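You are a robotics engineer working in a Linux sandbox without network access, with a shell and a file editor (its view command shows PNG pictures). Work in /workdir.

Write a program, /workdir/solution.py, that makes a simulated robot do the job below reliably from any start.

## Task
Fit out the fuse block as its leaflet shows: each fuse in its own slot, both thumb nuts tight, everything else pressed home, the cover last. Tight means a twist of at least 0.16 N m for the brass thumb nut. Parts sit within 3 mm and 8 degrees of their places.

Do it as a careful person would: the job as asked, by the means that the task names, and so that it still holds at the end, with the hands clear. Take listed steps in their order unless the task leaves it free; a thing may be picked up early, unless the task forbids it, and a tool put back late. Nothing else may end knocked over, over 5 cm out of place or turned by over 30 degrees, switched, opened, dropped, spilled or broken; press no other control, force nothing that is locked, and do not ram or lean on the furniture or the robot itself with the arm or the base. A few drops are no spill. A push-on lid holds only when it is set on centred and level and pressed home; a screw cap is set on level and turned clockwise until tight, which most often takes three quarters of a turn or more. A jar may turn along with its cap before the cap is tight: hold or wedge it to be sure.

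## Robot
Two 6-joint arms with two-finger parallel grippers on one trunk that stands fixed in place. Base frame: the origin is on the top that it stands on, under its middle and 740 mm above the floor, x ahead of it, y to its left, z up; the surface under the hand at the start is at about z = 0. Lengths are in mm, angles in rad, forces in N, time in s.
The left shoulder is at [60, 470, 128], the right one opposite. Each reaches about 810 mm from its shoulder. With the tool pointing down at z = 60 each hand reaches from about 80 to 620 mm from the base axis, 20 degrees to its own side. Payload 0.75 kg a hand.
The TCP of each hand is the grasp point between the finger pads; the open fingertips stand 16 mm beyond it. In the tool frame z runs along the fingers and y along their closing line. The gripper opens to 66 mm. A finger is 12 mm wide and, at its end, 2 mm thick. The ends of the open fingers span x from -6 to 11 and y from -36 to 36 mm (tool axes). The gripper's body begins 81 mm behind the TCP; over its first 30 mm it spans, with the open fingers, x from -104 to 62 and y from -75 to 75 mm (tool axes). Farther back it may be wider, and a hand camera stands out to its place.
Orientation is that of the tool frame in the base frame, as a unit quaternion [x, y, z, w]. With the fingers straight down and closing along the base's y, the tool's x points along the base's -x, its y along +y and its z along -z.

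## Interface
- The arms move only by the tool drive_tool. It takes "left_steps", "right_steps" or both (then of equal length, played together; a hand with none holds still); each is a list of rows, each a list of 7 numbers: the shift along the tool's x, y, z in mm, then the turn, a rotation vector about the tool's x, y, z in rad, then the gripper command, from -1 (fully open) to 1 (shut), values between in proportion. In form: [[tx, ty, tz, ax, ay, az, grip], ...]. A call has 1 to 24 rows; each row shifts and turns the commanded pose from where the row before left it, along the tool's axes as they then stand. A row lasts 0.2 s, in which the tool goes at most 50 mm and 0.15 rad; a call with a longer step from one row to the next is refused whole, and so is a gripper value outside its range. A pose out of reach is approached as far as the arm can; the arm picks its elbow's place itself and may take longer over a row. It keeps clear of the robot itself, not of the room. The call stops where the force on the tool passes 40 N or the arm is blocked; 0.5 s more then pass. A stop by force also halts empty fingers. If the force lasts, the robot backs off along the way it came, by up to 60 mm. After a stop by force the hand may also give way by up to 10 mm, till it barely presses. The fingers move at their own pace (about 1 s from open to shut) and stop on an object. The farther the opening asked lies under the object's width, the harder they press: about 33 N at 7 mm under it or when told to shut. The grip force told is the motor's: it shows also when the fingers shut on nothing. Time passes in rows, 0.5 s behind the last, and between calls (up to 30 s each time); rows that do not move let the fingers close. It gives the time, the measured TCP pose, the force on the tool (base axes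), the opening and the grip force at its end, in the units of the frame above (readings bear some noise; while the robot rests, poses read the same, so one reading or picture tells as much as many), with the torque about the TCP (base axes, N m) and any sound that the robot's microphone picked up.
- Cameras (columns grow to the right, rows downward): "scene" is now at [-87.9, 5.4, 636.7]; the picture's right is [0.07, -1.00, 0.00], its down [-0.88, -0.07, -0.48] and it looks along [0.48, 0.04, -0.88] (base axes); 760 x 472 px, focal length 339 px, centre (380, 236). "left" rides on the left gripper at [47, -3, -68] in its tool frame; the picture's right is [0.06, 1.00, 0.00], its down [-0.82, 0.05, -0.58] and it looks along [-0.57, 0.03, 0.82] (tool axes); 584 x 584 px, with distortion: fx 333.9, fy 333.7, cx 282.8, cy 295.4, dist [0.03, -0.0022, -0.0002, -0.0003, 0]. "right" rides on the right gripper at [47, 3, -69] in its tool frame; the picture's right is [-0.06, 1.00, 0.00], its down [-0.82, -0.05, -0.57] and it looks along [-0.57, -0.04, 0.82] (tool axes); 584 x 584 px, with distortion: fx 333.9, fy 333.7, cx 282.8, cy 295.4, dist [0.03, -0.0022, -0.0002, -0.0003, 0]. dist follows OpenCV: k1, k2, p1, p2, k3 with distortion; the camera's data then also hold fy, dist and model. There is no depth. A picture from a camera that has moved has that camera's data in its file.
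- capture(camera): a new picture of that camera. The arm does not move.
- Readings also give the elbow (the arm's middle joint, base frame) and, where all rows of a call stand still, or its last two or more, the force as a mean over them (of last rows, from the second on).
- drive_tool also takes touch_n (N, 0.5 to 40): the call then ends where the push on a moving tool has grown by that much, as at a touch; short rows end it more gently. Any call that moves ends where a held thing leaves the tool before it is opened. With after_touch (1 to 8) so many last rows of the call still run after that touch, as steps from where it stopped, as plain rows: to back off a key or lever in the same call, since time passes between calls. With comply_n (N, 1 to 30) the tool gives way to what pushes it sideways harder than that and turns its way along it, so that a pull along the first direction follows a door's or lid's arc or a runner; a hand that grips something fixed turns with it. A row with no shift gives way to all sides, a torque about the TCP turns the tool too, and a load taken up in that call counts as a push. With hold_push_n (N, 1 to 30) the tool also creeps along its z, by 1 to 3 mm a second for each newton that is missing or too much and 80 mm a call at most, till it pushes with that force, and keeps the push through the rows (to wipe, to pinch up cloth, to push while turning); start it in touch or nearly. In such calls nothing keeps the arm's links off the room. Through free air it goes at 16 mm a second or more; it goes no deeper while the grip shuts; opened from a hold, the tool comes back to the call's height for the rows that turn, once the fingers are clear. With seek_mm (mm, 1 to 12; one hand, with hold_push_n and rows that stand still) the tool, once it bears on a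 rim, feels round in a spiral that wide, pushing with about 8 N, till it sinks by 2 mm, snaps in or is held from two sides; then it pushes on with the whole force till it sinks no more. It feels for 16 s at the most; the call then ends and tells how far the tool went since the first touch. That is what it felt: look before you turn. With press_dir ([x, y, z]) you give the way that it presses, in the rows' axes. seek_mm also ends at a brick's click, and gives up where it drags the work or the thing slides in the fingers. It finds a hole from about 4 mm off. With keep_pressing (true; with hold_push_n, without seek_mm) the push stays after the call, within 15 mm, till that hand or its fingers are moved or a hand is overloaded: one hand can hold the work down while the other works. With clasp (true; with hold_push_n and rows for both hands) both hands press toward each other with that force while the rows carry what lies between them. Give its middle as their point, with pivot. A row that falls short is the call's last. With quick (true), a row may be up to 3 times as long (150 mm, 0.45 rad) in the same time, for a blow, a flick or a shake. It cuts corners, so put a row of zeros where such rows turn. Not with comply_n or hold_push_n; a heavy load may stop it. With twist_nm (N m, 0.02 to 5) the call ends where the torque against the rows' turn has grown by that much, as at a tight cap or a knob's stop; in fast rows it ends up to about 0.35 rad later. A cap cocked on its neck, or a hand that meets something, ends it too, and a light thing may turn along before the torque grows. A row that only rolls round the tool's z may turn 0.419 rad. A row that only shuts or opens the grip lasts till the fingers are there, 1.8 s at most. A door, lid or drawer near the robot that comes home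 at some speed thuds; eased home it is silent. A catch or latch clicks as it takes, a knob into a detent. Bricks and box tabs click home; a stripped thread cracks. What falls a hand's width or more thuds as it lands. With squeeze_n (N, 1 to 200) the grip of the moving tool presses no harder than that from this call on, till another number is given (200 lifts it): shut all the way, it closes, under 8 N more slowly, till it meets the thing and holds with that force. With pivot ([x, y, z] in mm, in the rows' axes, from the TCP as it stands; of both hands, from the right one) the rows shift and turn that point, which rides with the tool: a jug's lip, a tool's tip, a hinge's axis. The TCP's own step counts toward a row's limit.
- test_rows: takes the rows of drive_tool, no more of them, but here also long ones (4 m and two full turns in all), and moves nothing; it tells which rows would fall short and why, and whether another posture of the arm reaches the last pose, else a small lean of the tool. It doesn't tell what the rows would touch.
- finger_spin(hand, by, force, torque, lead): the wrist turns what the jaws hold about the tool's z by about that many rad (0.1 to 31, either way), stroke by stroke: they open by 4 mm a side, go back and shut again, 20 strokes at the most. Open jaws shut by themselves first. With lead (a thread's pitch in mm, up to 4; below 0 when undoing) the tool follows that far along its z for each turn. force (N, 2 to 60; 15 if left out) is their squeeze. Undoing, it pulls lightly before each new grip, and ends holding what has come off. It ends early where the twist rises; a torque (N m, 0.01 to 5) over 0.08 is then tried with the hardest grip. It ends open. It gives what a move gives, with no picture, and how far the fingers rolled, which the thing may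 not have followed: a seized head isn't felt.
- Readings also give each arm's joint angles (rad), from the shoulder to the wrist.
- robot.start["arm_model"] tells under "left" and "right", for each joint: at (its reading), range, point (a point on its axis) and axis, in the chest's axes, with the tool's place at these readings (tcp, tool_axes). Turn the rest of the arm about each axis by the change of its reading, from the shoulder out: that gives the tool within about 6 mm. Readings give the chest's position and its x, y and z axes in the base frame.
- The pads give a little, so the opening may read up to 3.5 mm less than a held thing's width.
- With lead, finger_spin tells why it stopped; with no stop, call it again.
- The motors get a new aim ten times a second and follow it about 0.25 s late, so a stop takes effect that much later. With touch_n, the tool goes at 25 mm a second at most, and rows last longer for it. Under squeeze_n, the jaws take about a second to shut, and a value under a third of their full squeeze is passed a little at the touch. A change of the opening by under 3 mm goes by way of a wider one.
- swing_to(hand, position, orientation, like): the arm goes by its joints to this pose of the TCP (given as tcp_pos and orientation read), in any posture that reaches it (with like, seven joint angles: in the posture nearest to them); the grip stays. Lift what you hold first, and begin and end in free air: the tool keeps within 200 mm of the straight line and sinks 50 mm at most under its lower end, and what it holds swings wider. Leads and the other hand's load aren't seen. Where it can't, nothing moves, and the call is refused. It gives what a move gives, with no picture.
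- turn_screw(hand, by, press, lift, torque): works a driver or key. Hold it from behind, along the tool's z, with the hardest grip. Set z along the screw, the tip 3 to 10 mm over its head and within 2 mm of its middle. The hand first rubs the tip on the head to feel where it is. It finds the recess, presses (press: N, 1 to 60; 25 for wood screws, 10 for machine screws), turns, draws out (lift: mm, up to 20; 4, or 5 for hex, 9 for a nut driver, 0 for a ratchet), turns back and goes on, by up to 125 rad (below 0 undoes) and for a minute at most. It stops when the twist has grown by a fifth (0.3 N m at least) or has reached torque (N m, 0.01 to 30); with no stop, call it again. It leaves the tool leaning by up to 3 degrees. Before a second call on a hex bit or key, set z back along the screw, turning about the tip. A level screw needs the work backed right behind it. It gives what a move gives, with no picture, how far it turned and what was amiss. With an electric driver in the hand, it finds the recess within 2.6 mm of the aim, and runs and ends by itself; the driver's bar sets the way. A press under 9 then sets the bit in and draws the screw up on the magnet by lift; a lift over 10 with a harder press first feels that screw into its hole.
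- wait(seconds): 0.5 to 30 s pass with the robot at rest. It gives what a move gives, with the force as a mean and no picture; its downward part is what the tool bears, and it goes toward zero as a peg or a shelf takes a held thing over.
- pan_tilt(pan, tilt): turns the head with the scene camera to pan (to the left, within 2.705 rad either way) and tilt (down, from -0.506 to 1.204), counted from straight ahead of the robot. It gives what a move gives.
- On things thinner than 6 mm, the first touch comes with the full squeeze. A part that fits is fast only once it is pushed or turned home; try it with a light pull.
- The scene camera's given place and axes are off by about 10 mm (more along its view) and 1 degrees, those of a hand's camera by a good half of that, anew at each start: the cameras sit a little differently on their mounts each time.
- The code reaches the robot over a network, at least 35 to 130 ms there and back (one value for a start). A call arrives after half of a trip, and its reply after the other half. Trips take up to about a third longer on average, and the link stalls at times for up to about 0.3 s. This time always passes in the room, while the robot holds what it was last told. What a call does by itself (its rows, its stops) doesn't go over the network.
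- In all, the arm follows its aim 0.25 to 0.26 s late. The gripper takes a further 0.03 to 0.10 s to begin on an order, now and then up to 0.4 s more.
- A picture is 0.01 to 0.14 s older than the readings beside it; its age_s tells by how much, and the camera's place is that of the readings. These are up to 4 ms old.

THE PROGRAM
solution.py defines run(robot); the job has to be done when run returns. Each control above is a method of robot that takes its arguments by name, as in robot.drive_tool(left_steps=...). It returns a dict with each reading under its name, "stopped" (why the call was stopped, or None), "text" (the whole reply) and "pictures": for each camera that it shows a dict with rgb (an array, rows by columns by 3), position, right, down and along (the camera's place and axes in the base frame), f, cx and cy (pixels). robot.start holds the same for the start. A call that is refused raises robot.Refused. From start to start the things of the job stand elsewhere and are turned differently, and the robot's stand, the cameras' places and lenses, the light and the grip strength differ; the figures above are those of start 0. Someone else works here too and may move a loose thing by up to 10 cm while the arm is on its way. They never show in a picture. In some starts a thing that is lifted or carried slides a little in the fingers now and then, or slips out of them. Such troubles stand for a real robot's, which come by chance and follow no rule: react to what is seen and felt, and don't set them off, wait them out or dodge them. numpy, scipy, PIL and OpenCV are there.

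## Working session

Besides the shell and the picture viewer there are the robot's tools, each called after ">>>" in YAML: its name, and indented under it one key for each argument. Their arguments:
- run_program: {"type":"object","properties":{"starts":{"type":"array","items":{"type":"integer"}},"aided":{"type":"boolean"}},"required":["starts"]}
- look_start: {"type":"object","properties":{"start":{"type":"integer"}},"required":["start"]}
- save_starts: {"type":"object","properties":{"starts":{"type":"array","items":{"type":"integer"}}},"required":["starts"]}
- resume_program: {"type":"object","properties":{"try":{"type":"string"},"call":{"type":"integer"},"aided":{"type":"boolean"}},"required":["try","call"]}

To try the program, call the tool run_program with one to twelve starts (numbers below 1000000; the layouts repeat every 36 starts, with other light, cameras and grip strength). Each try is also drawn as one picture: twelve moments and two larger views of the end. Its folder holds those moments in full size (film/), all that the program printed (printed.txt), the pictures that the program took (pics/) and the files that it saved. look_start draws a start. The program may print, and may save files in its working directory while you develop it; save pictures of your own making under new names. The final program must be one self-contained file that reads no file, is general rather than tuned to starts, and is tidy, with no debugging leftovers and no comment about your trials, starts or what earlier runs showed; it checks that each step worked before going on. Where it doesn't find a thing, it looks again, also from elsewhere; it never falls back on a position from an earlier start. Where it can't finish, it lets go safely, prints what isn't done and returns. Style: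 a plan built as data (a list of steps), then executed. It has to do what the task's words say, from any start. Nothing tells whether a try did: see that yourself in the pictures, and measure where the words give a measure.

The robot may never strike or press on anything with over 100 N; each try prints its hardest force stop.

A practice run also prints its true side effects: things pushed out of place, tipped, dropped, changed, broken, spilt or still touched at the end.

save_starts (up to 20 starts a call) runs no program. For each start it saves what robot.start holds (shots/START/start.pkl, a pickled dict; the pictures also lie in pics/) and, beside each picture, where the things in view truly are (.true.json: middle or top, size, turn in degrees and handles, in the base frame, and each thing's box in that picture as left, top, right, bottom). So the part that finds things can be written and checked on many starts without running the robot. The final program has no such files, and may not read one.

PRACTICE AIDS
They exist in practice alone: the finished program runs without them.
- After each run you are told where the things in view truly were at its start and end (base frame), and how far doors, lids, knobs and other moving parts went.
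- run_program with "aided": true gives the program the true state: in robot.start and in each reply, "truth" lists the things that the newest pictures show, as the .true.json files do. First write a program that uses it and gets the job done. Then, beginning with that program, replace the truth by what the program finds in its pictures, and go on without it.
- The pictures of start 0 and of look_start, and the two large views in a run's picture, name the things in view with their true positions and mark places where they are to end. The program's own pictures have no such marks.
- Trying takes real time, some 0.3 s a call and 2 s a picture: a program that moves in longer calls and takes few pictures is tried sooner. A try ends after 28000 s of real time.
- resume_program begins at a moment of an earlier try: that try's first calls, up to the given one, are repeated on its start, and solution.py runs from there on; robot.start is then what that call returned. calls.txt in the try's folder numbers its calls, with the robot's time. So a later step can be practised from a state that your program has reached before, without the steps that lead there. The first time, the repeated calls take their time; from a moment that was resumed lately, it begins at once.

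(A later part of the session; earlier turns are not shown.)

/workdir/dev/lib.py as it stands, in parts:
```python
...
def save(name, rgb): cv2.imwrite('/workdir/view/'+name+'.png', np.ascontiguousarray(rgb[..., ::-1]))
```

>>> run_program:
  starts: [264,266,267,268,269,270,271,272,273,274,275]
  aided: false

```text
start 264: the program ran to its end; ended at 2321 s after 1291 calls; force stops 0; side effects: none; picture: runs/044_start264/film.png
truly, at the start (base frame, mm): main fuse strip middle [282.0, -193.0, 7.0], turned 30.0 degrees; red fuse middle [483.0, 254.0, 3.0], turned 178.0 degrees; blue fuse middle [412.0, 294.0, 3.0], turned -144.0 degrees; yellow fuse middle [427.0, 227.0, 3.0], turned -10.0 degrees; white fuse middle [89.0, 356.0, 3.0], turned 75.0 degrees; green fuse middle [440.0, 142.0, 3.0], turned 175.0 degrees; black relay middle [209.0, 174.0, 18.0], turned 39.0 degrees; black relay middle [381.0, 114.0, 18.0], turned 98.0 degrees; silver flasher can middle [84.0, 109.0, 22.0], turned 145.0 degrees; brass thumb nut middle [464.0, -95.0, 7.0], turned 53.0 degrees; red stud boot middle [215.0, -263.0, 7.0], turned -70.0 degrees; brass thumb nut middle [417.0, -36.0, 7.0], turned 122.0 degrees; red stud boot middle [597.0, -235.0, 7.0], turned -102.0 degrees; clear cover middle [400.0, -228.0, 48.0], turned -90.0 degrees; fuse rest middle [320.0, 355.0, 7.0], turned -90.0 degrees; leaflet middle [612.0, 178.0, 133.0], turned -89.0 degrees
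truly, at the end (base frame, mm): main fuse strip middle [294.0, -18.0, 50.0], turned 89.0 degrees; orange fuse middle [271.0, 85.0, 43.0], turned -90.0 degrees; red fuse middle [271.0, 131.0, 43.0], turned -90.0 degrees; blue fuse middle [271.0, 39.0, 43.0], turned -90.0 degrees; yellow fuse middle [271.0, 108.0, 43.0], turned -90.0 degrees; white fuse middle [271.0, 16.0, 43.0], turned -90.0 degrees; green fuse middle [271.0, 62.0, 43.0], turned -90.0 degrees; black relay middle [317.0, 124.0, 48.0], turned 90.0 degrees; black relay middle [317.0, 79.0, 49.0], turned -180.0 degrees; silver flasher can middle [318.0, 35.0, 53.0], turned -90.0 degrees; brass thumb nut middle [267.0, -18.0, 51.0], turned -47.0 degrees; red stud boot middle [267.0, -18.0, 66.0], turned -170.0 degrees; brass thumb nut middle [323.0, -18.0, 51.0], turned 73.0 degrees; red stud boot middle [323.0, -18.0, 66.0], turned -62.0 degrees; clear cover middle [295.0, 55.0, 62.0], turned -90.0 degrees; fuse rest middle [320.0, 355.0, 7.0], turned -90.0 degrees
Setback: the white fuse lay askew in the fingers and was drawn into the open.
The block is fitted out.

start 266: the program ran to its end; ended at 2075 s after 1114 calls; force stops 0; side effects: none; picture: runs/044_start266/film.png
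truly, at the start (base frame, mm): main fuse strip middle [193.0, -348.0, 7.0], turned 114.0 degrees; orange fuse middle [437.0, 154.0, 3.0], turned 99.0 degrees; red fuse middle [333.0, 544.0, 3.0], turned 130.0 degrees; blue fuse middle [487.0, 395.0, 3.0], turned -139.0 degrees; yellow fuse middle [207.0, 138.0, 10.0], turned -14.0 degrees; white fuse middle [437.0, 441.0, 3.0], turned 71.0 degrees; green fuse middle [420.0, 299.0, 3.0], turned 41.0 degrees; black relay middle [438.0, 230.0, 18.0], turned -89.0 degrees; black relay middle [477.0, 311.0, 18.0], turned -175.0 degrees; silver flasher can middle [450.0, 86.0, 22.0], turned 177.0 degrees; brass thumb nut middle [401.0, -23.0, 7.0], turned 118.0 degrees; red stud boot middle [318.0, -107.0, 7.0], turned 45.0 degrees; brass thumb nut middle [392.0, -117.0, 7.0], turned 78.0 degrees; red stud boot middle [450.0, -74.0, 7.0], turned 27.0 degrees; clear cover middle [377.0, -334.0, 48.0], turned 15.0 degrees; fuse rest middle [320.0, 355.0, 7.0], turned -90.0 degrees
truly, at the end (base frame, mm): main fuse strip middle [294.0, -19.0, 50.0], turned -90.0 degrees; orange fuse middle [271.0, 85.0, 43.0], turned -90.0 degrees; red fuse middle [271.0, 131.0, 43.0], turned -90.0 degrees; blue fuse middle [271.0, 39.0, 43.0], turned -90.0 degrees; yellow fuse middle [271.0, 108.0, 43.0], turned -90.0 degrees; white fuse middle [271.0, 16.0, 43.0], turned -90.0 degrees; green fuse middle [271.0, 62.0, 43.0], turned -90.0 degrees; black relay middle [317.0, 124.0, 48.0], turned 1.0 degrees; black relay middle [317.0, 80.0, 49.0], turned -90.0 degrees; silver flasher can middle [317.0, 34.0, 52.0], turned 88.0 degrees; brass thumb nut middle [323.0, -18.0, 51.0], turned 102.0 degrees; red stud boot middle [267.0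, -18.0, 66.0], turned 58.0 degrees; brass thumb nut middle [267.0, -18.0, 51.0], turned -39.0 degrees; red stud boot middle [323.0, -18.0, 66.0], turned -57.0 degrees; clear cover middle [295.0, 55.0, 62.0], turned 90.0 degrees; fuse rest middle [320.0, 355.0, 7.0], turned -90.0 degrees
Setback: the fingers do not get down beside the thumb nut.
The block is fitted out.

start 267: the program ran to its end; ended at 2165 s after 1271 calls; force stops 0; side effects: none; picture: runs/044_start267/film.png
truly, at the start (base frame, mm): main fuse strip middle [462.0, -107.0, 7.0], turned -4.0 degrees; orange fuse middle [423.0, -24.0, 3.0], turned -36.0 degrees; blue fuse middle [198.0, 36.0, 3.0], turned 10.0 degrees; yellow fuse middle [415.0, 457.0, 3.0], turned 109.0 degrees; white fuse middle [194.0, 270.0, 3.0], turned -49.0 degrees; green fuse middle [199.0, 326.0, 3.0], turned -21.0 degrees; black relay middle [444.0, 128.0, 18.0], turned -14.0 degrees; black relay middle [473.0, 352.0, 18.0], turned 170.0 degrees; silver flasher can middle [122.0, 66.0, 22.0], turned -164.0 degrees; brass thumb nut middle [342.0, -497.0, 7.0], turned 95.0 degrees; red stud boot middle [283.0, -231.0, 7.0], turned 160.0 degrees; brass thumb nut middle [407.0, -126.0, 7.0], turned -119.0 degrees; red stud boot middle [237.0, -354.0, 7.0], turned 147.0 degrees; clear cover middle [402.0, -294.0, 48.0], turned 99.0 degrees; fuse rest middle [320.0, 255.0, 7.0], turned -90.0 degrees; leaflet middle [620.0, 83.0, 133.0], turned -92.0 degrees
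truly, at the end (base frame, mm): main fuse strip middle [294.0, -119.0, 50.0], turned -90.0 degrees; orange fuse middle [271.0, -15.0, 43.0], turned -90.0 degrees; red fuse middle [271.0, 31.0, 43.0], turned -90.0 degrees; blue fuse middle [271.0, -61.0, 43.0], turned -90.0 degrees; yellow fuse middle [271.0, 8.0, 43.0], turned -90.0 degrees; white fuse middle [271.0, -84.0, 43.0], turned -90.0 degrees; green fuse middle [271.0, -38.0, 43.0], turned -90.0 degrees; black relay middle [317.0, -20.0, 48.0], turned 179.0 degrees; black relay middle [317.0, 24.0, 48.0], turned -90.0 degrees; silver flasher can middle [317.0, -66.0, 52.0], turned -88.0 degrees; brass thumb nut middle [323.0, -118.0, 51.0], turned -123.0 degrees; red stud boot middle [267.0, -118.0, 66.0], turned -162.0 degrees; brass thumb nut middle [267.0, -118.0, 51.0], turned 41.0 degrees; red stud boot middle [323.0, -118.0, 66.0], turned 67.0 degrees; clear cover middle [295.0, -45.0, 62.0], turned 90.0 degrees; fuse rest middle [320.0, 255.0, 7.0], turned -90.0 degrees
Setback: the white fuse is not where it was seen.
The block is fitted out.

start 268: the program ran to its end; ended at 1987 s after 1156 calls; force stops 0; side effects: none; picture: runs/044_start268/film.png
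truly, at the start (base frame, mm): main fuse strip middle [210.0, -285.0, 7.0], turned 77.0 degrees; orange fuse middle [378.0, 183.0, 3.0], turned -78.0 degrees; red fuse middle [352.0, 56.0, 3.0], turned 87.0 degrees; blue fuse middle [416.0, 276.0, 3.0], turned -42.0 degrees; yellow fuse middle [377.0, -56.0, 3.0], turned 164.0 degrees; white fuse middle [164.0, -192.0, 7.0], turned -1.0 degrees; green fuse middle [386.0, 96.0, 3.0], turned -173.0 degrees; black relay middle [428.0, 183.0, 18.0], turned 85.0 degrees; black relay middle [146.0, 100.0, 18.0], turned 33.0 degrees; silver flasher can middle [398.0, 4.0, 22.0], turned 125.0 degrees; brass thumb nut middle [58.0, -333.0, 7.0], turned 27.0 degrees; red stud boot middle [113.0, -335.0, 7.0], turned -118.0 degrees; clear cover middle [394.0, -285.0, 48.0], turned -102.0 degrees; leaflet middle [584.0, -15.0, 133.0], turned -90.0 degrees; fuse rest middle [270.0, 205.0, 7.0], turned -90.0 degrees
truly, at the end (base frame, mm): main fuse strip middle [244.0, -169.0, 50.0], turned 90.0 degrees; orange fuse middle [221.0, -65.0, 43.0], turned -90.0 degrees; red fuse middle [221.0, -19.0, 43.0], turned -90.0 degrees; blue fuse middle [221.0, -111.0, 43.0], turned -90.0 degrees; yellow fuse middle [221.0, -42.0, 43.0], turned -90.0 degrees; white fuse middle [221.0, -134.0, 43.0], turned -90.0 degrees; green fuse middle [221.0, -88.0, 43.0], turned -90.0 degrees; black relay middle [267.0, -26.0, 48.0], turned -179.0 degrees; black relay middle [267.0, -70.0, 48.0], turned 180.0 degrees; silver flasher can middle [267.0, -116.0, 52.0], turned -91.0 degrees; brass thumb nut middle [273.0, -168.0, 51.0], turned -80.0 degrees; red stud boot middle [217.0, -168.0, 66.0], turned 83.0 degrees; brass thumb nut middle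 [217.0, -168.0, 51.0], turned -108.0 degrees; red stud boot middle [273.0, -168.0, 66.0], turned 176.0 degrees; clear cover middle [245.0, -95.0, 62.0], turned -90.0 degrees; fuse rest middle [270.0, 205.0, 7.0], turned -90.0 degrees
Setback: the green fuse is not where it was seen.
The block is fitted out.

start 269: the program ran to its end; ended at 2351 s after 1250 calls; force stops 0; side effects: none; picture: runs/044_start269/film.png
truly, at the start (base frame, mm): main fuse strip middle [76.0, -216.0, 7.0], turned -169.0 degrees; orange fuse middle [53.0, 118.0, 3.0], turned 42.0 degrees; red fuse middle [356.0, -44.0, 3.0], turned -4.0 degrees; blue fuse middle [323.0, -64.0, 6.0], turned -169.0 degrees; yellow fuse middle [408.0, -36.0, 3.0], turned -104.0 degrees; white fuse middle [364.0, 32.0, 3.0], turned 74.0 degrees; green fuse middle [406.0, 280.0, 3.0], turned -22.0 degrees; black relay middle [417.0, 58.0, 18.0], turned 117.0 degrees; black relay middle [375.0, -143.0, 18.0], turned -49.0 degrees; silver flasher can middle [428.0, 373.0, 22.0], turned -162.0 degrees; brass thumb nut middle [359.0, -202.0, 7.0], turned -78.0 degrees; red stud boot middle [98.0, -99.0, 7.0], turned -122.0 degrees; brass thumb nut middle [444.0, -221.0, 7.0], turned -70.0 degrees; red stud boot middle [208.0, -278.0, 7.0], turned 163.0 degrees; clear cover middle [352.0, -377.0, 48.0], turned 26.0 degrees; fuse rest middle [270.0, 205.0, 7.0], turned -90.0 degrees
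truly, at the end (base frame, mm): main fuse strip middle [244.0, -169.0, 50.0], turned 90.0 degrees; orange fuse middle [221.0, -65.0, 43.0], turned -90.0 degrees; red fuse middle [221.0, -19.0, 43.0], turned -90.0 degrees; blue fuse middle [221.0, -111.0, 43.0], turned -90.0 degrees; yellow fuse middle [221.0, -42.0, 43.0], turned -90.0 degrees; white fuse middle [221.0, -134.0, 43.0], turned -90.0 degrees; green fuse middle [221.0, -88.0, 43.0], turned -90.0 degrees; black relay middle [267.0, -26.0, 48.0], turned 90.0 degrees; black relay middle [267.0, -70.0, 48.0], turned 89.0 degrees; silver flasher can middle [267.0, -116.0, 52.0], turned -89.0 degrees; brass thumb nut middle [217.0, -168.0, 51.0], turned -138.0 degrees; red stud boot middle [273.0, -168.0, 66.0], turned -100.0 degrees; brass thumb nut middle [273.0, -168.0, 51.0], turned 112.0 degrees; red stud boot middle [217.0, -168.0, 66.0], turned -177.0 degrees; clear cover middle [245.0, -95.0, 62.0], turned 90.0 degrees; fuse rest middle [270.0, 205.0, 7.0], turned -90.0 degrees
Setback: the white fuse has given way in the fingers.
The block is fitted out.

start 270: the program ran to its end; ended at 2214 s after 1284 calls; force stops 0; side effects: none; picture: runs/044_start270/film.png
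truly, at the start (base frame, mm): main fuse strip middle [276.0, -378.0, 7.0], turned 167.0 degrees; orange fuse middle [180.0, 516.0, 3.0], turned 28.0 degrees; red fuse middle [189.0, 105.0, 3.0], turned 120.0 degrees; blue fuse middle [418.0, 21.0, 3.0], turned -27.0 degrees; yellow fuse middle [263.0, 521.0, 3.0], turned 10.0 degrees; white fuse middle [448.0, 300.0, 3.0], turned -31.0 degrees; green fuse middle [435.0, 106.0, 3.0], turned -33.0 degrees; black relay middle [178.0, 283.0, 18.0], turned -149.0 degrees; black relay middle [406.0, 172.0, 18.0], turned 62.0 degrees; silver flasher can middle [428.0, 363.0, 22.0], turned 72.0 degrees; brass thumb nut middle [464.0, 22.0, 7.0], turned -25.0 degrees; red stud boot middle [184.0, 8.0, 7.0], turned -79.0 degrees; brass thumb nut middle [161.0, -53.0, 7.0], turned 52.0 degrees; red stud boot middle [206.0, -201.0, 7.0], turned 20.0 degrees; clear cover middle [494.0, -186.0, 48.0], turned 176.0 degrees; leaflet middle [609.0, 207.0, 133.0], turned -87.0 degrees
truly, at the end (base frame, mm): main fuse strip middle [294.0, -19.0, 50.0], turned -91.0 degrees; orange fuse middle [271.0, 85.0, 43.0], turned -90.0 degrees; red fuse middle [271.0, 131.0, 43.0], turned -90.0 degrees; blue fuse middle [271.0, 39.0, 43.0], turned -90.0 degrees; yellow fuse middle [271.0, 108.0, 43.0], turned -90.0 degrees; white fuse middle [271.0, 16.0, 43.0], turned -90.0 degrees; green fuse middle [271.0, 62.0, 43.0], turned -90.0 degrees; black relay middle [317.0, 80.0, 48.0], turned 180.0 degrees; black relay middle [317.0, 124.0, 48.0], turned -1.0 degrees; silver flasher can middle [317.0, 34.0, 53.0], turned 89.0 degrees; brass thumb nut middle [323.0, -18.0, 51.0], turned -36.0 degrees; red stud boot middle [323.0, -18.0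, 66.0], turned -96.0 degrees; brass thumb nut middle [267.0, -18.0, 51.0], turned -5.0 degrees; red stud boot middle [267.0, -18.0, 66.0], turned -104.0 degrees; clear cover middle [295.0, 55.0, 62.0], turned -90.0 degrees; fuse rest middle [320.0, 355.0, 7.0], turned -90.0 degrees
The block is fitted out.

start 271: the program ran to its end; ended at 3077 s after 1635 calls; force stops 0; side effects: none; picture: runs/044_start271/film.png
truly, at the start (base frame, mm): orange fuse middle [460.0, 52.0, 3.0], turned -3.0 degrees; red fuse middle [429.0, 249.0, 3.0], turned 174.0 degrees; blue fuse middle [386.0, -4.0, 3.0], turned 129.0 degrees; yellow fuse middle [406.0, 121.0, 3.0], turned -8.0 degrees; white fuse middle [156.0, 10.0, 3.0], turned -85.0 degrees; black relay middle [123.0, 81.0, 18.0], turned 78.0 degrees; black relay middle [304.0, 462.0, 18.0], turned 71.0 degrees; silver flasher can middle [439.0, -15.0, 22.0], turned 112.0 degrees; brass thumb nut middle [210.0, 10.0, 7.0], turned 164.0 degrees; red stud boot middle [301.0, -189.0, 7.0], turned 90.0 degrees; brass thumb nut middle [417.0, -289.0, 7.0], turned 17.0 degrees; red stud boot middle [171.0, -87.0, 7.0], turned 153.0 degrees; clear cover middle [399.0, -428.0, 48.0], turned -38.0 degrees; fuse rest middle [320.0, 305.0, 7.0], turned -90.0 degrees; leaflet middle [612.0, 53.0, 133.0], turned -94.0 degrees
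truly, at the end (base frame, mm): main fuse strip middle [294.0, -69.0, 50.0], turned -90.0 degrees; blue fuse middle [271.0, -11.0, 43.0], turned -90.0 degrees; white fuse middle [271.0, -34.0, 43.0], turned -90.0 degrees; black relay middle [317.0, 30.0, 49.0], turned 91.0 degrees; black relay middle [317.0, 74.0, 48.0], turned -90.0 degrees; silver flasher can middle [317.0, -16.0, 52.0], turned 90.0 degrees; brass thumb nut middle [267.0, -68.0, 51.0], turned 122.0 degrees; red stud boot middle [267.0, -68.0, 66.0], turned -45.0 degrees; clear cover middle [295.0, 5.0, 62.0], turned 90.0 degrees; fuse rest middle [320.0, 305.0, 7.0], turned -90.0 degrees
Setback: the stud boot is not where it was seen.
Setback: the red fuse has given way in the fingers.
Setback: the right arm stopped in row 13 (right hand): the held thing left the tool.
Setback: the right arm stopped in row 8 (right hand): the held thing left the tool.
The block is fitted out.

start 272: the program ran to its end; ended at 2498 s after 1288 calls; force stops 0; side effects: none; picture: runs/044_start272/film.png
truly, at the start (base frame, mm): main fuse strip middle [418.0, -192.0, 7.0], turned 82.0 degrees; orange fuse middle [468.0, 237.0, 3.0], turned 17.0 degrees; red fuse middle [428.0, 185.0, 3.0], turned 13.0 degrees; blue fuse middle [315.0, 452.0, 3.0], turned -90.0 degrees; yellow fuse middle [104.0, 92.0, 3.0], turned -85.0 degrees; green fuse middle [400.0, 104.0, 3.0], turned -122.0 degrees; black relay middle [390.0, 43.0, 18.0], turned -61.0 degrees; black relay middle [446.0, 18.0, 18.0], turned 135.0 degrees; silver flasher can middle [184.0, 272.0, 22.0], turned -108.0 degrees; brass thumb nut middle [489.0, -52.0, 7.0], turned -18.0 degrees; brass thumb nut middle [428.0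, -100.0, 7.0], turned 97.0 degrees; red stud boot middle [369.0, -241.0, 7.0], turned -177.0 degrees; clear cover middle [530.0, -340.0, 48.0], turned 58.0 degrees; fuse rest middle [320.0, 255.0, 7.0], turned -90.0 degrees; leaflet middle [634.0, 35.0, 133.0], turned -90.0 degrees
truly, at the end (base frame, mm): main fuse strip middle [294.0, -119.0, 50.0], turned -90.0 degrees; orange fuse middle [271.0, -15.0, 43.0], turned -90.0 degrees; red fuse middle [271.0, 31.0, 43.0], turned -90.0 degrees; blue fuse middle [271.0, -61.0, 43.0], turned -90.0 degrees; yellow fuse middle [271.0, 8.0, 43.0], turned -90.0 degrees; white fuse middle [271.0, -84.0, 43.0], turned -90.0 degrees; green fuse middle [271.0, -38.0, 43.0], turned -90.0 degrees; black relay middle [317.0, 24.0, 48.0], turned 90.0 degrees; black relay middle [317.0, -20.0, 49.0], turned 89.0 degrees; silver flasher can middle [317.0, -65.0, 53.0], turned 91.0 degrees; brass thumb nut middle [323.0, -118.0, 51.0], turned -93.0 degrees; red stud boot middle [267.0, -118.0, 66.0], turned 28.0 degrees; brass thumb nut middle [267.0, -118.0, 51.0], turned -78.0 degrees; red stud boot middle [323.0, -118.0, 66.0], turned 136.0 degrees; clear cover middle [295.0, -45.0, 62.0], turned 90.0 degrees; fuse rest middle [320.0, 255.0, 7.0], turned -90.0 degrees
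The block is fitted out.

start 273: the program ran to its end; ended at 2622 s after 1311 calls; force stops 0; side effects: none; picture: runs/044_start273/film.png
truly, at the start (base frame, mm): main fuse strip middle [166.0, -65.0, 7.0], turned -93.0 degrees; orange fuse middle [373.0, 501.0, 3.0], turned 104.0 degrees; red fuse middle [209.0, 239.0, 8.0], turned -90.0 degrees; blue fuse middle [397.0, 166.0, 3.0], turned -75.0 degrees; yellow fuse middle [80.0, 295.0, 3.0], turned -77.0 degrees; white fuse middle [126.0, 236.0, 3.0], turned -67.0 degrees; green fuse middle [164.0, 194.0, 7.0], turned 0.0 degrees; black relay middle [442.0, 559.0, 18.0], turned 21.0 degrees; black relay middle [430.0, 261.0, 18.0], turned 151.0 degrees; silver flasher can middle [366.0, 89.0, 22.0], turned 75.0 degrees; brass thumb nut middle [200.0, -171.0, 7.0], turned -132.0 degrees; red stud boot middle [355.0, -219.0, 7.0], turned -102.0 degrees; brass thumb nut middle [184.0, -343.0, 7.0], turned 62.0 degrees; red stud boot middle [352.0, -129.0, 7.0], turned 5.0 degrees; clear cover middle [455.0, -178.0, 48.0], turned -100.0 degrees; leaflet middle [568.0, 162.0, 133.0], turned -91.0 degrees
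truly, at the end (base frame, mm): main fuse strip middle [244.0, 32.0, 50.0], turned 89.0 degrees; orange fuse middle [221.0, 135.0, 43.0], turned -90.0 degrees; red fuse middle [221.0, 181.0, 43.0], turned -90.0 degrees; blue fuse middle [221.0, 89.0, 43.0], turned -90.0 degrees; yellow fuse middle [221.0, 158.0, 43.0], turned -90.0 degrees; white fuse middle [221.0, 66.0, 43.0], turned -90.0 degrees; green fuse middle [221.0, 112.0, 43.0], turned -90.0 degrees; black relay middle [267.0, 175.0, 48.0], turned 0.0 degrees; black relay middle [267.0, 130.0, 48.0], turned -1.0 degrees; silver flasher can middle [267.0, 84.0, 52.0], turned 89.0 degrees; brass thumb nut middle [217.0, 32.0, 51.0], turned 118.0 degrees; red stud boot middle [273.0, 32.0, 66.0], turned -21.0 degrees; brass thumb nut middle [273.0, 32.0, 51.0], turned -179.0 degrees; red stud boot middle [217.0, 32.0, 66.0], turned 60.0 degrees; clear cover middle [245.0, 105.0, 62.0], turned -90.0 degrees; fuse rest middle [270.0, 405.0, 7.0], turned -90.0 degrees
Setback: the left arm stopped in row 24 (left hand): the held thing left the tool.
The block is fitted out.

start 274: the program ran to its end; ended at 2524 s after 1294 calls; force stops 0; side effects: none; picture: runs/044_start274/film.png
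truly, at the start (base frame, mm): main fuse strip middle [459.0, 104.0, 7.0], turned 106.0 degrees; orange fuse middle [420.0, 317.0, 3.0], turned 146.0 degrees; red fuse middle [188.0, 116.0, 3.0], turned 104.0 degrees; yellow fuse middle [182.0, 155.0, 3.0], turned 172.0 degrees; white fuse middle [440.0, 254.0, 3.0], turned -108.0 degrees; green fuse middle [452.0, 166.0, 3.0], turned 65.0 degrees; black relay middle [333.0, 196.0, 18.0], turned -128.0 degrees; black relay middle [421.0, 523.0, 18.0], turned -123.0 degrees; silver flasher can middle [202.0, 366.0, 22.0], turned 94.0 degrees; red stud boot middle [268.0, -174.0, 7.0], turned -82.0 degrees; red stud boot middle [563.0, -186.0, 7.0], turned -73.0 degrees; clear cover middle [429.0, -93.0, 48.0], turned -88.0 degrees; fuse rest middle [320.0, 355.0, 7.0], turned -90.0 degrees; leaflet middle [618.0, 142.0, 133.0], turned -89.0 degrees
truly, at the end (base frame, mm): main fuse strip middle [294.0, -19.0, 50.0], turned 90.0 degrees; orange fuse middle [271.0, 85.0, 43.0], turned -90.0 degrees; red fuse middle [271.0, 131.0, 43.0], turned -90.0 degrees; blue fuse middle [271.0, 39.0, 43.0], turned -90.0 degrees; yellow fuse middle [271.0, 108.0, 43.0], turned 90.0 degrees; white fuse middle [271.0, 16.0, 43.0], turned -90.0 degrees; green fuse middle [271.0, 62.0, 43.0], turned -90.0 degrees; black relay middle [317.0, 80.0, 49.0], turned -180.0 degrees; black relay middle [317.0, 124.0, 48.0], turned 90.0 degrees; silver flasher can middle [317.0, 33.0, 53.0], turned 88.0 degrees; brass thumb nut middle [267.0, -18.0, 51.0], turned 15.0 degrees; red stud boot middle [323.0, -18.0, 66.0], turned 155.0 degrees; brass thumb nut middle [323.0, -18.0, 51.0], turned 116.0 degrees; red stud boot middle [267.0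, -18.0, 66.0], turned 4.0 degrees; clear cover middle [295.0, 55.0, 62.0], turned -90.0 degrees; fuse rest middle [320.0, 355.0, 7.0], turned -90.0 degrees
Setback: the left arm stopped in row 8 (left hand): the held thing left the tool.
Setback: the left arm stopped in row 8 (left hand): the held thing left the tool.
Setback: the left arm stopped in row 1 (left hand): the held thing left the tool.
The block is fitted out.

start 275: the program ran to its end; ended at 2674 s after 1260 calls; force stops 0; side effects: none; picture: runs/044_start275/film.png
truly, at the start (base frame, mm): main fuse strip middle [118.0, -194.0, 7.0], turned 171.0 degrees; orange fuse middle [109.0, 71.0, 3.0], turned -51.0 degrees; red fuse middle [420.0, 200.0, 3.0], turned 154.0 degrees; blue fuse middle [483.0, 241.0, 3.0], turned 93.0 degrees; white fuse middle [410.0, 516.0, 3.0], turned -50.0 degrees; green fuse middle [421.0, 83.0, 3.0], turned 32.0 degrees; black relay middle [435.0, 278.0, 18.0], turned 54.0 degrees; black relay middle [340.0, 207.0, 18.0], turned 32.0 degrees; silver flasher can middle [177.0, 143.0, 22.0], turned 46.0 degrees; brass thumb nut middle [155.0, 40.0, 7.0], turned -131.0 degrees; red stud boot middle [475.0, -175.0, 7.0], turned 150.0 degrees; brass thumb nut middle [304.0, -250.0, 7.0], turned -118.0 degrees; red stud boot middle [322.0, -116.0, 7.0], turned 135.0 degrees; clear cover middle [627.0, -242.0, 48.0], turned -103.0 degrees; leaflet middle [624.0, 171.0, 133.0], turned -90.0 degrees; fuse rest middle [320.0, 355.0, 7.0], turned -90.0 degrees
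truly, at the end (base frame, mm): main fuse strip middle [294.0, -19.0, 50.0], turned -90.0 degrees; white fuse middle [271.0, 16.0, 43.0], turned -90.0 degrees; green fuse middle [271.0, 62.0, 43.0], turned -90.0 degrees; black relay middle [317.0, 124.0, 48.0], turned 0.0 degrees; black relay middle [317.0, 80.0, 48.0], turned 0.0 degrees; silver flasher can middle [318.0, 34.0, 52.0], turned -89.0 degrees; brass thumb nut middle [323.0, -18.0, 51.0], turned 67.0 degrees; red stud boot middle [267.0, -18.0, 66.0], turned -87.0 degrees; brass thumb nut middle [267.0, -18.0, 51.0], turned 46.0 degrees; red stud boot middle [323.0, -18.0, 66.0], turned 130.0 degrees; clear cover middle [295.0, 55.0, 62.0], turned -90.0 degrees; fuse rest middle [320.0, 355.0, 7.0], turned -90.0 degrees; leaflet middle [624.0, 171.0, 133.0], turned -90.0 degrees
Setback: the right arm stopped in row 13 (right hand): the held thing left the tool.
Setback: the right arm stopped in row 5 (right hand): the held thing left the tool.
Setback: the right arm stopped in row 5 (right hand): the held thing left the tool.
The block is fitted out.
```

```bash
cd /workdir && cmp solution.py runs/044_start275/solution.py && echo same; cat runs/044_start2{66,67,68,69,70,71,72,73,74,75}/printed.txt | grep -c "left the tool"; python3 - <<'E'
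import glob,cv2,numpy as np
rows=[]
for s in (271,275):
    fs=sorted(glob.glob(f'/workdir/runs/044_start{s}/pics/*.png'),key=lambda f:int(f.split('/')[-1].split('_')[0]))[-14:]
    ims=[]
    for f in fs+[sorted(glob.glob(f'/workdir/runs/044_start{s}/film/*.png'))[-1]]:
        im=cv2.resize(cv2.imread(f),(380,330)); cv2.putText(im,f"{s} {f.split('/')[-1]}",(5,20),0,0.55,(0,255,255),2); ims.append(im)
    rows+=[np.hstack(ims[i:i+5]) for i in (0,5,10)]
cv2.imwrite('/workdir/view/a.png',np.vstack(rows))
E
```

```text
same
9
```

View /workdir/view/a.png

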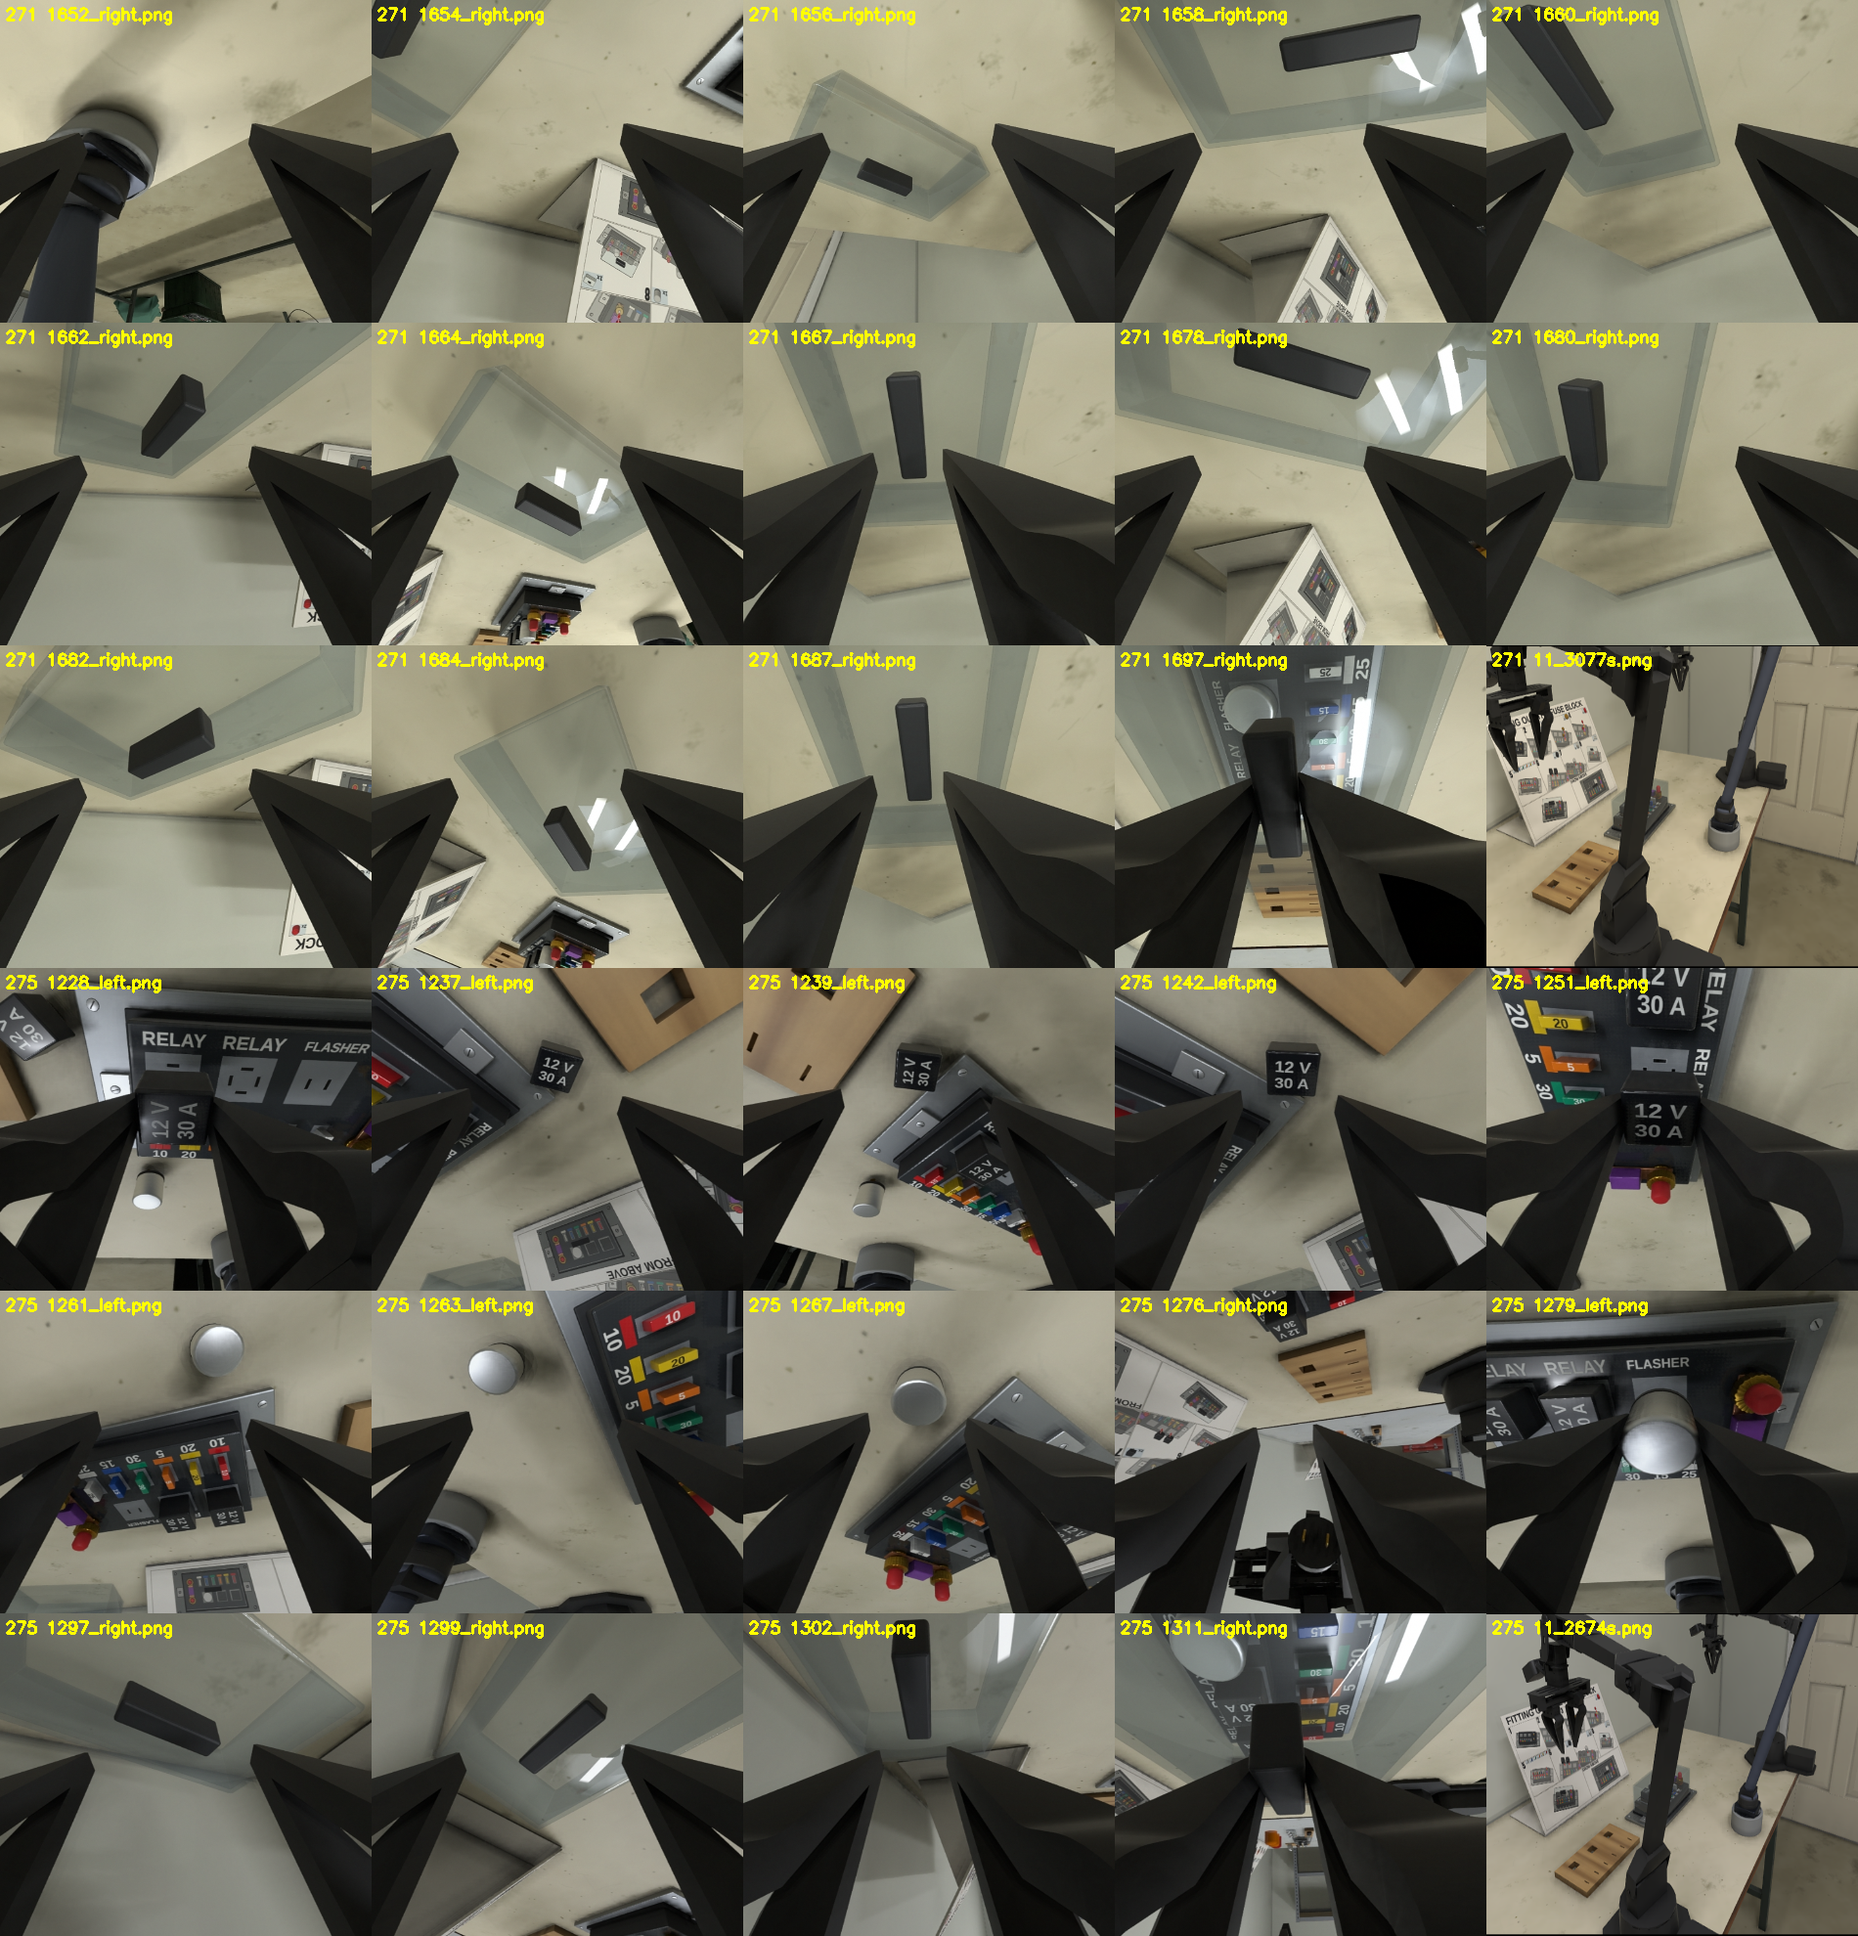

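```bash
cd /workdir; cmp solution.py final_044.py && echo same; ls runs/044_start271/pics | grep -v json | tail -50; tail -40 runs/044_start271/printed.txt
```

```text
same
1473_left.png
1475_left.png
1478_left.png
1491_left.png
1493_left.png
1495_left.png
1499_left.png
1509_left.png
1527_left.png
1529_left.png
1532_left.png
1539_left.png
1548_left.png
1550_left.png
1553_left.png
1561_left.png
1574_right.png
1576_right.png
1579_right.png
1592_right.png
1595_right.png
1605_left.png
1608_right.png
1621_right.png
1623_right.png
1626_right.png
1638_right.png
1640_right.png
1643_left.png
1646_left.png
1649_right.png
1652_right.png
1654_right.png
1656_right.png
1658_right.png
1660_right.png
1662_right.png
1664_right.png
1667_right.png
1678_right.png
1680_right.png
1682_right.png
1684_right.png
1687_right.png
1697_right.png
641_left.png
643_left.png
648_right.png
656_right.png
668_right.png
Setback: the stud boot is not where it was seen.
Setback: the red fuse has given way in the fingers.
Setback: the right arm stopped in row 13 (right hand): the held thing left the tool.
Setback: the right arm stopped in row 8 (right hand): the held thing left the tool.
The block is fitted out.
```

```bash
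cd /workdir; python3 -c "
import glob
from PIL import Image, ImageDraw
fs=sorted(f for f in glob.glob('runs/044_start271/pics/*') if not f.endswith('.json'))
fs=fs[-44:-8]
W=300
m=Image.new('RGB',(W*6,W*6))
for i,f in enumerate(fs):
    im=Image.open(f).convert('RGB').resize((W,W))
    ImageDraw.Draw(im).text((3,3),f.split('/')[-1],fill=(255,255,0))
    m.paste(im,((i%6)*W,(i//6)*W))
m.save('/tmp/m271.png')
"
```

```text
(no output)
```

View /tmp/m271.png

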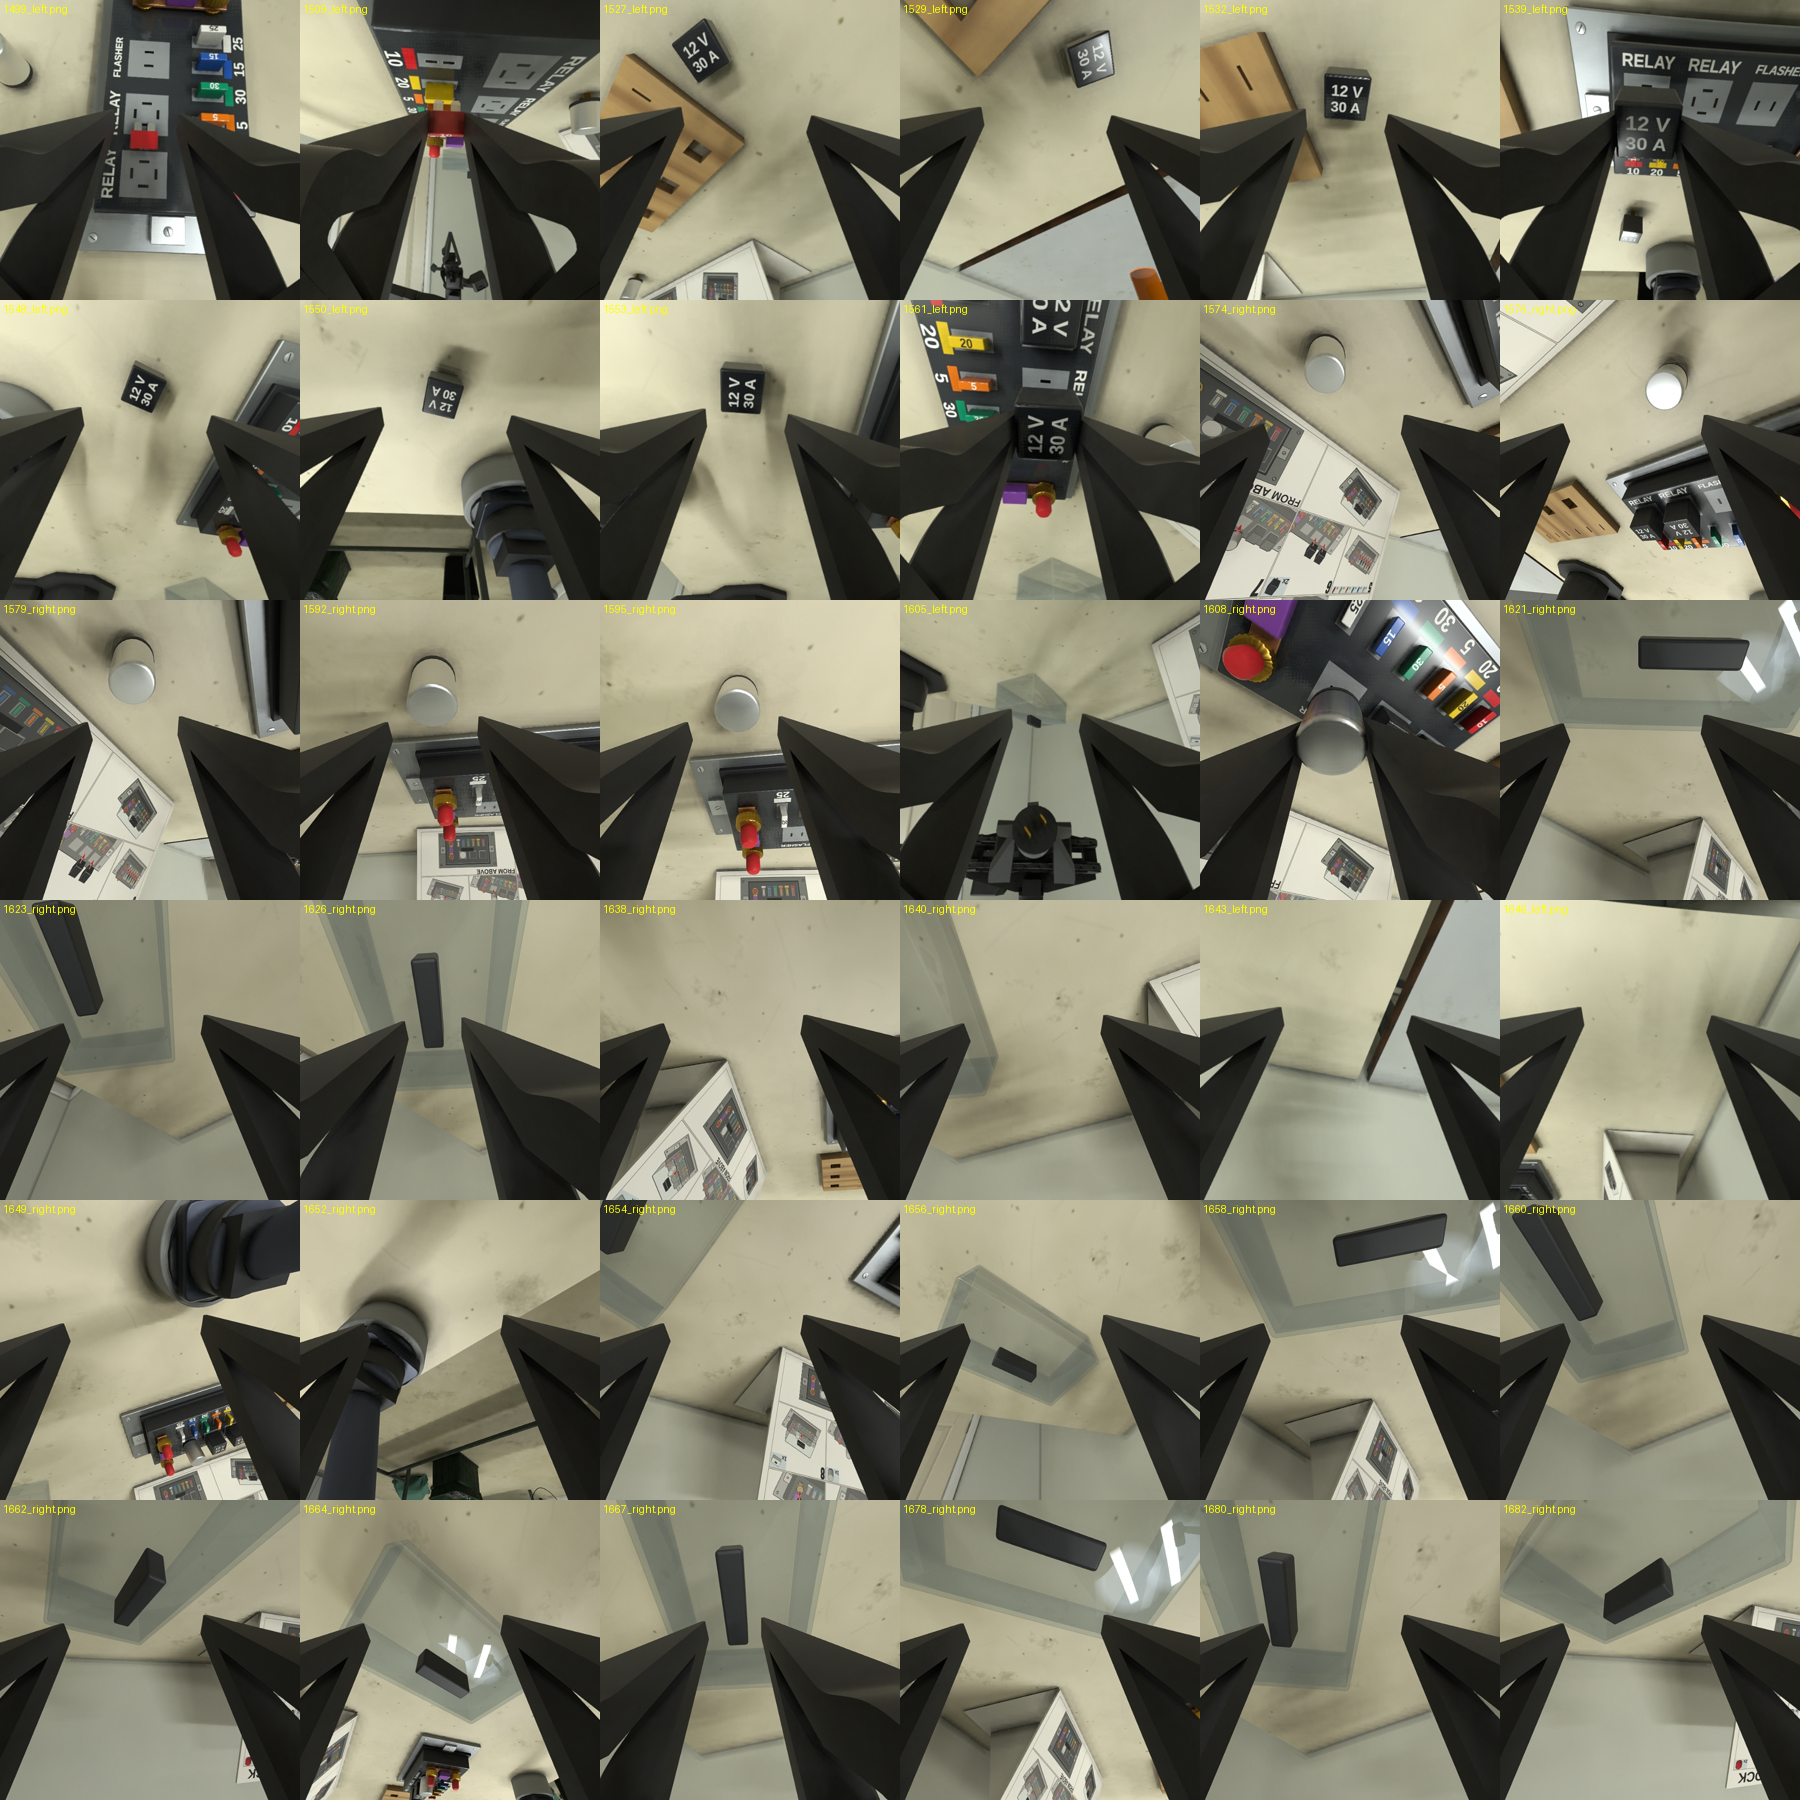

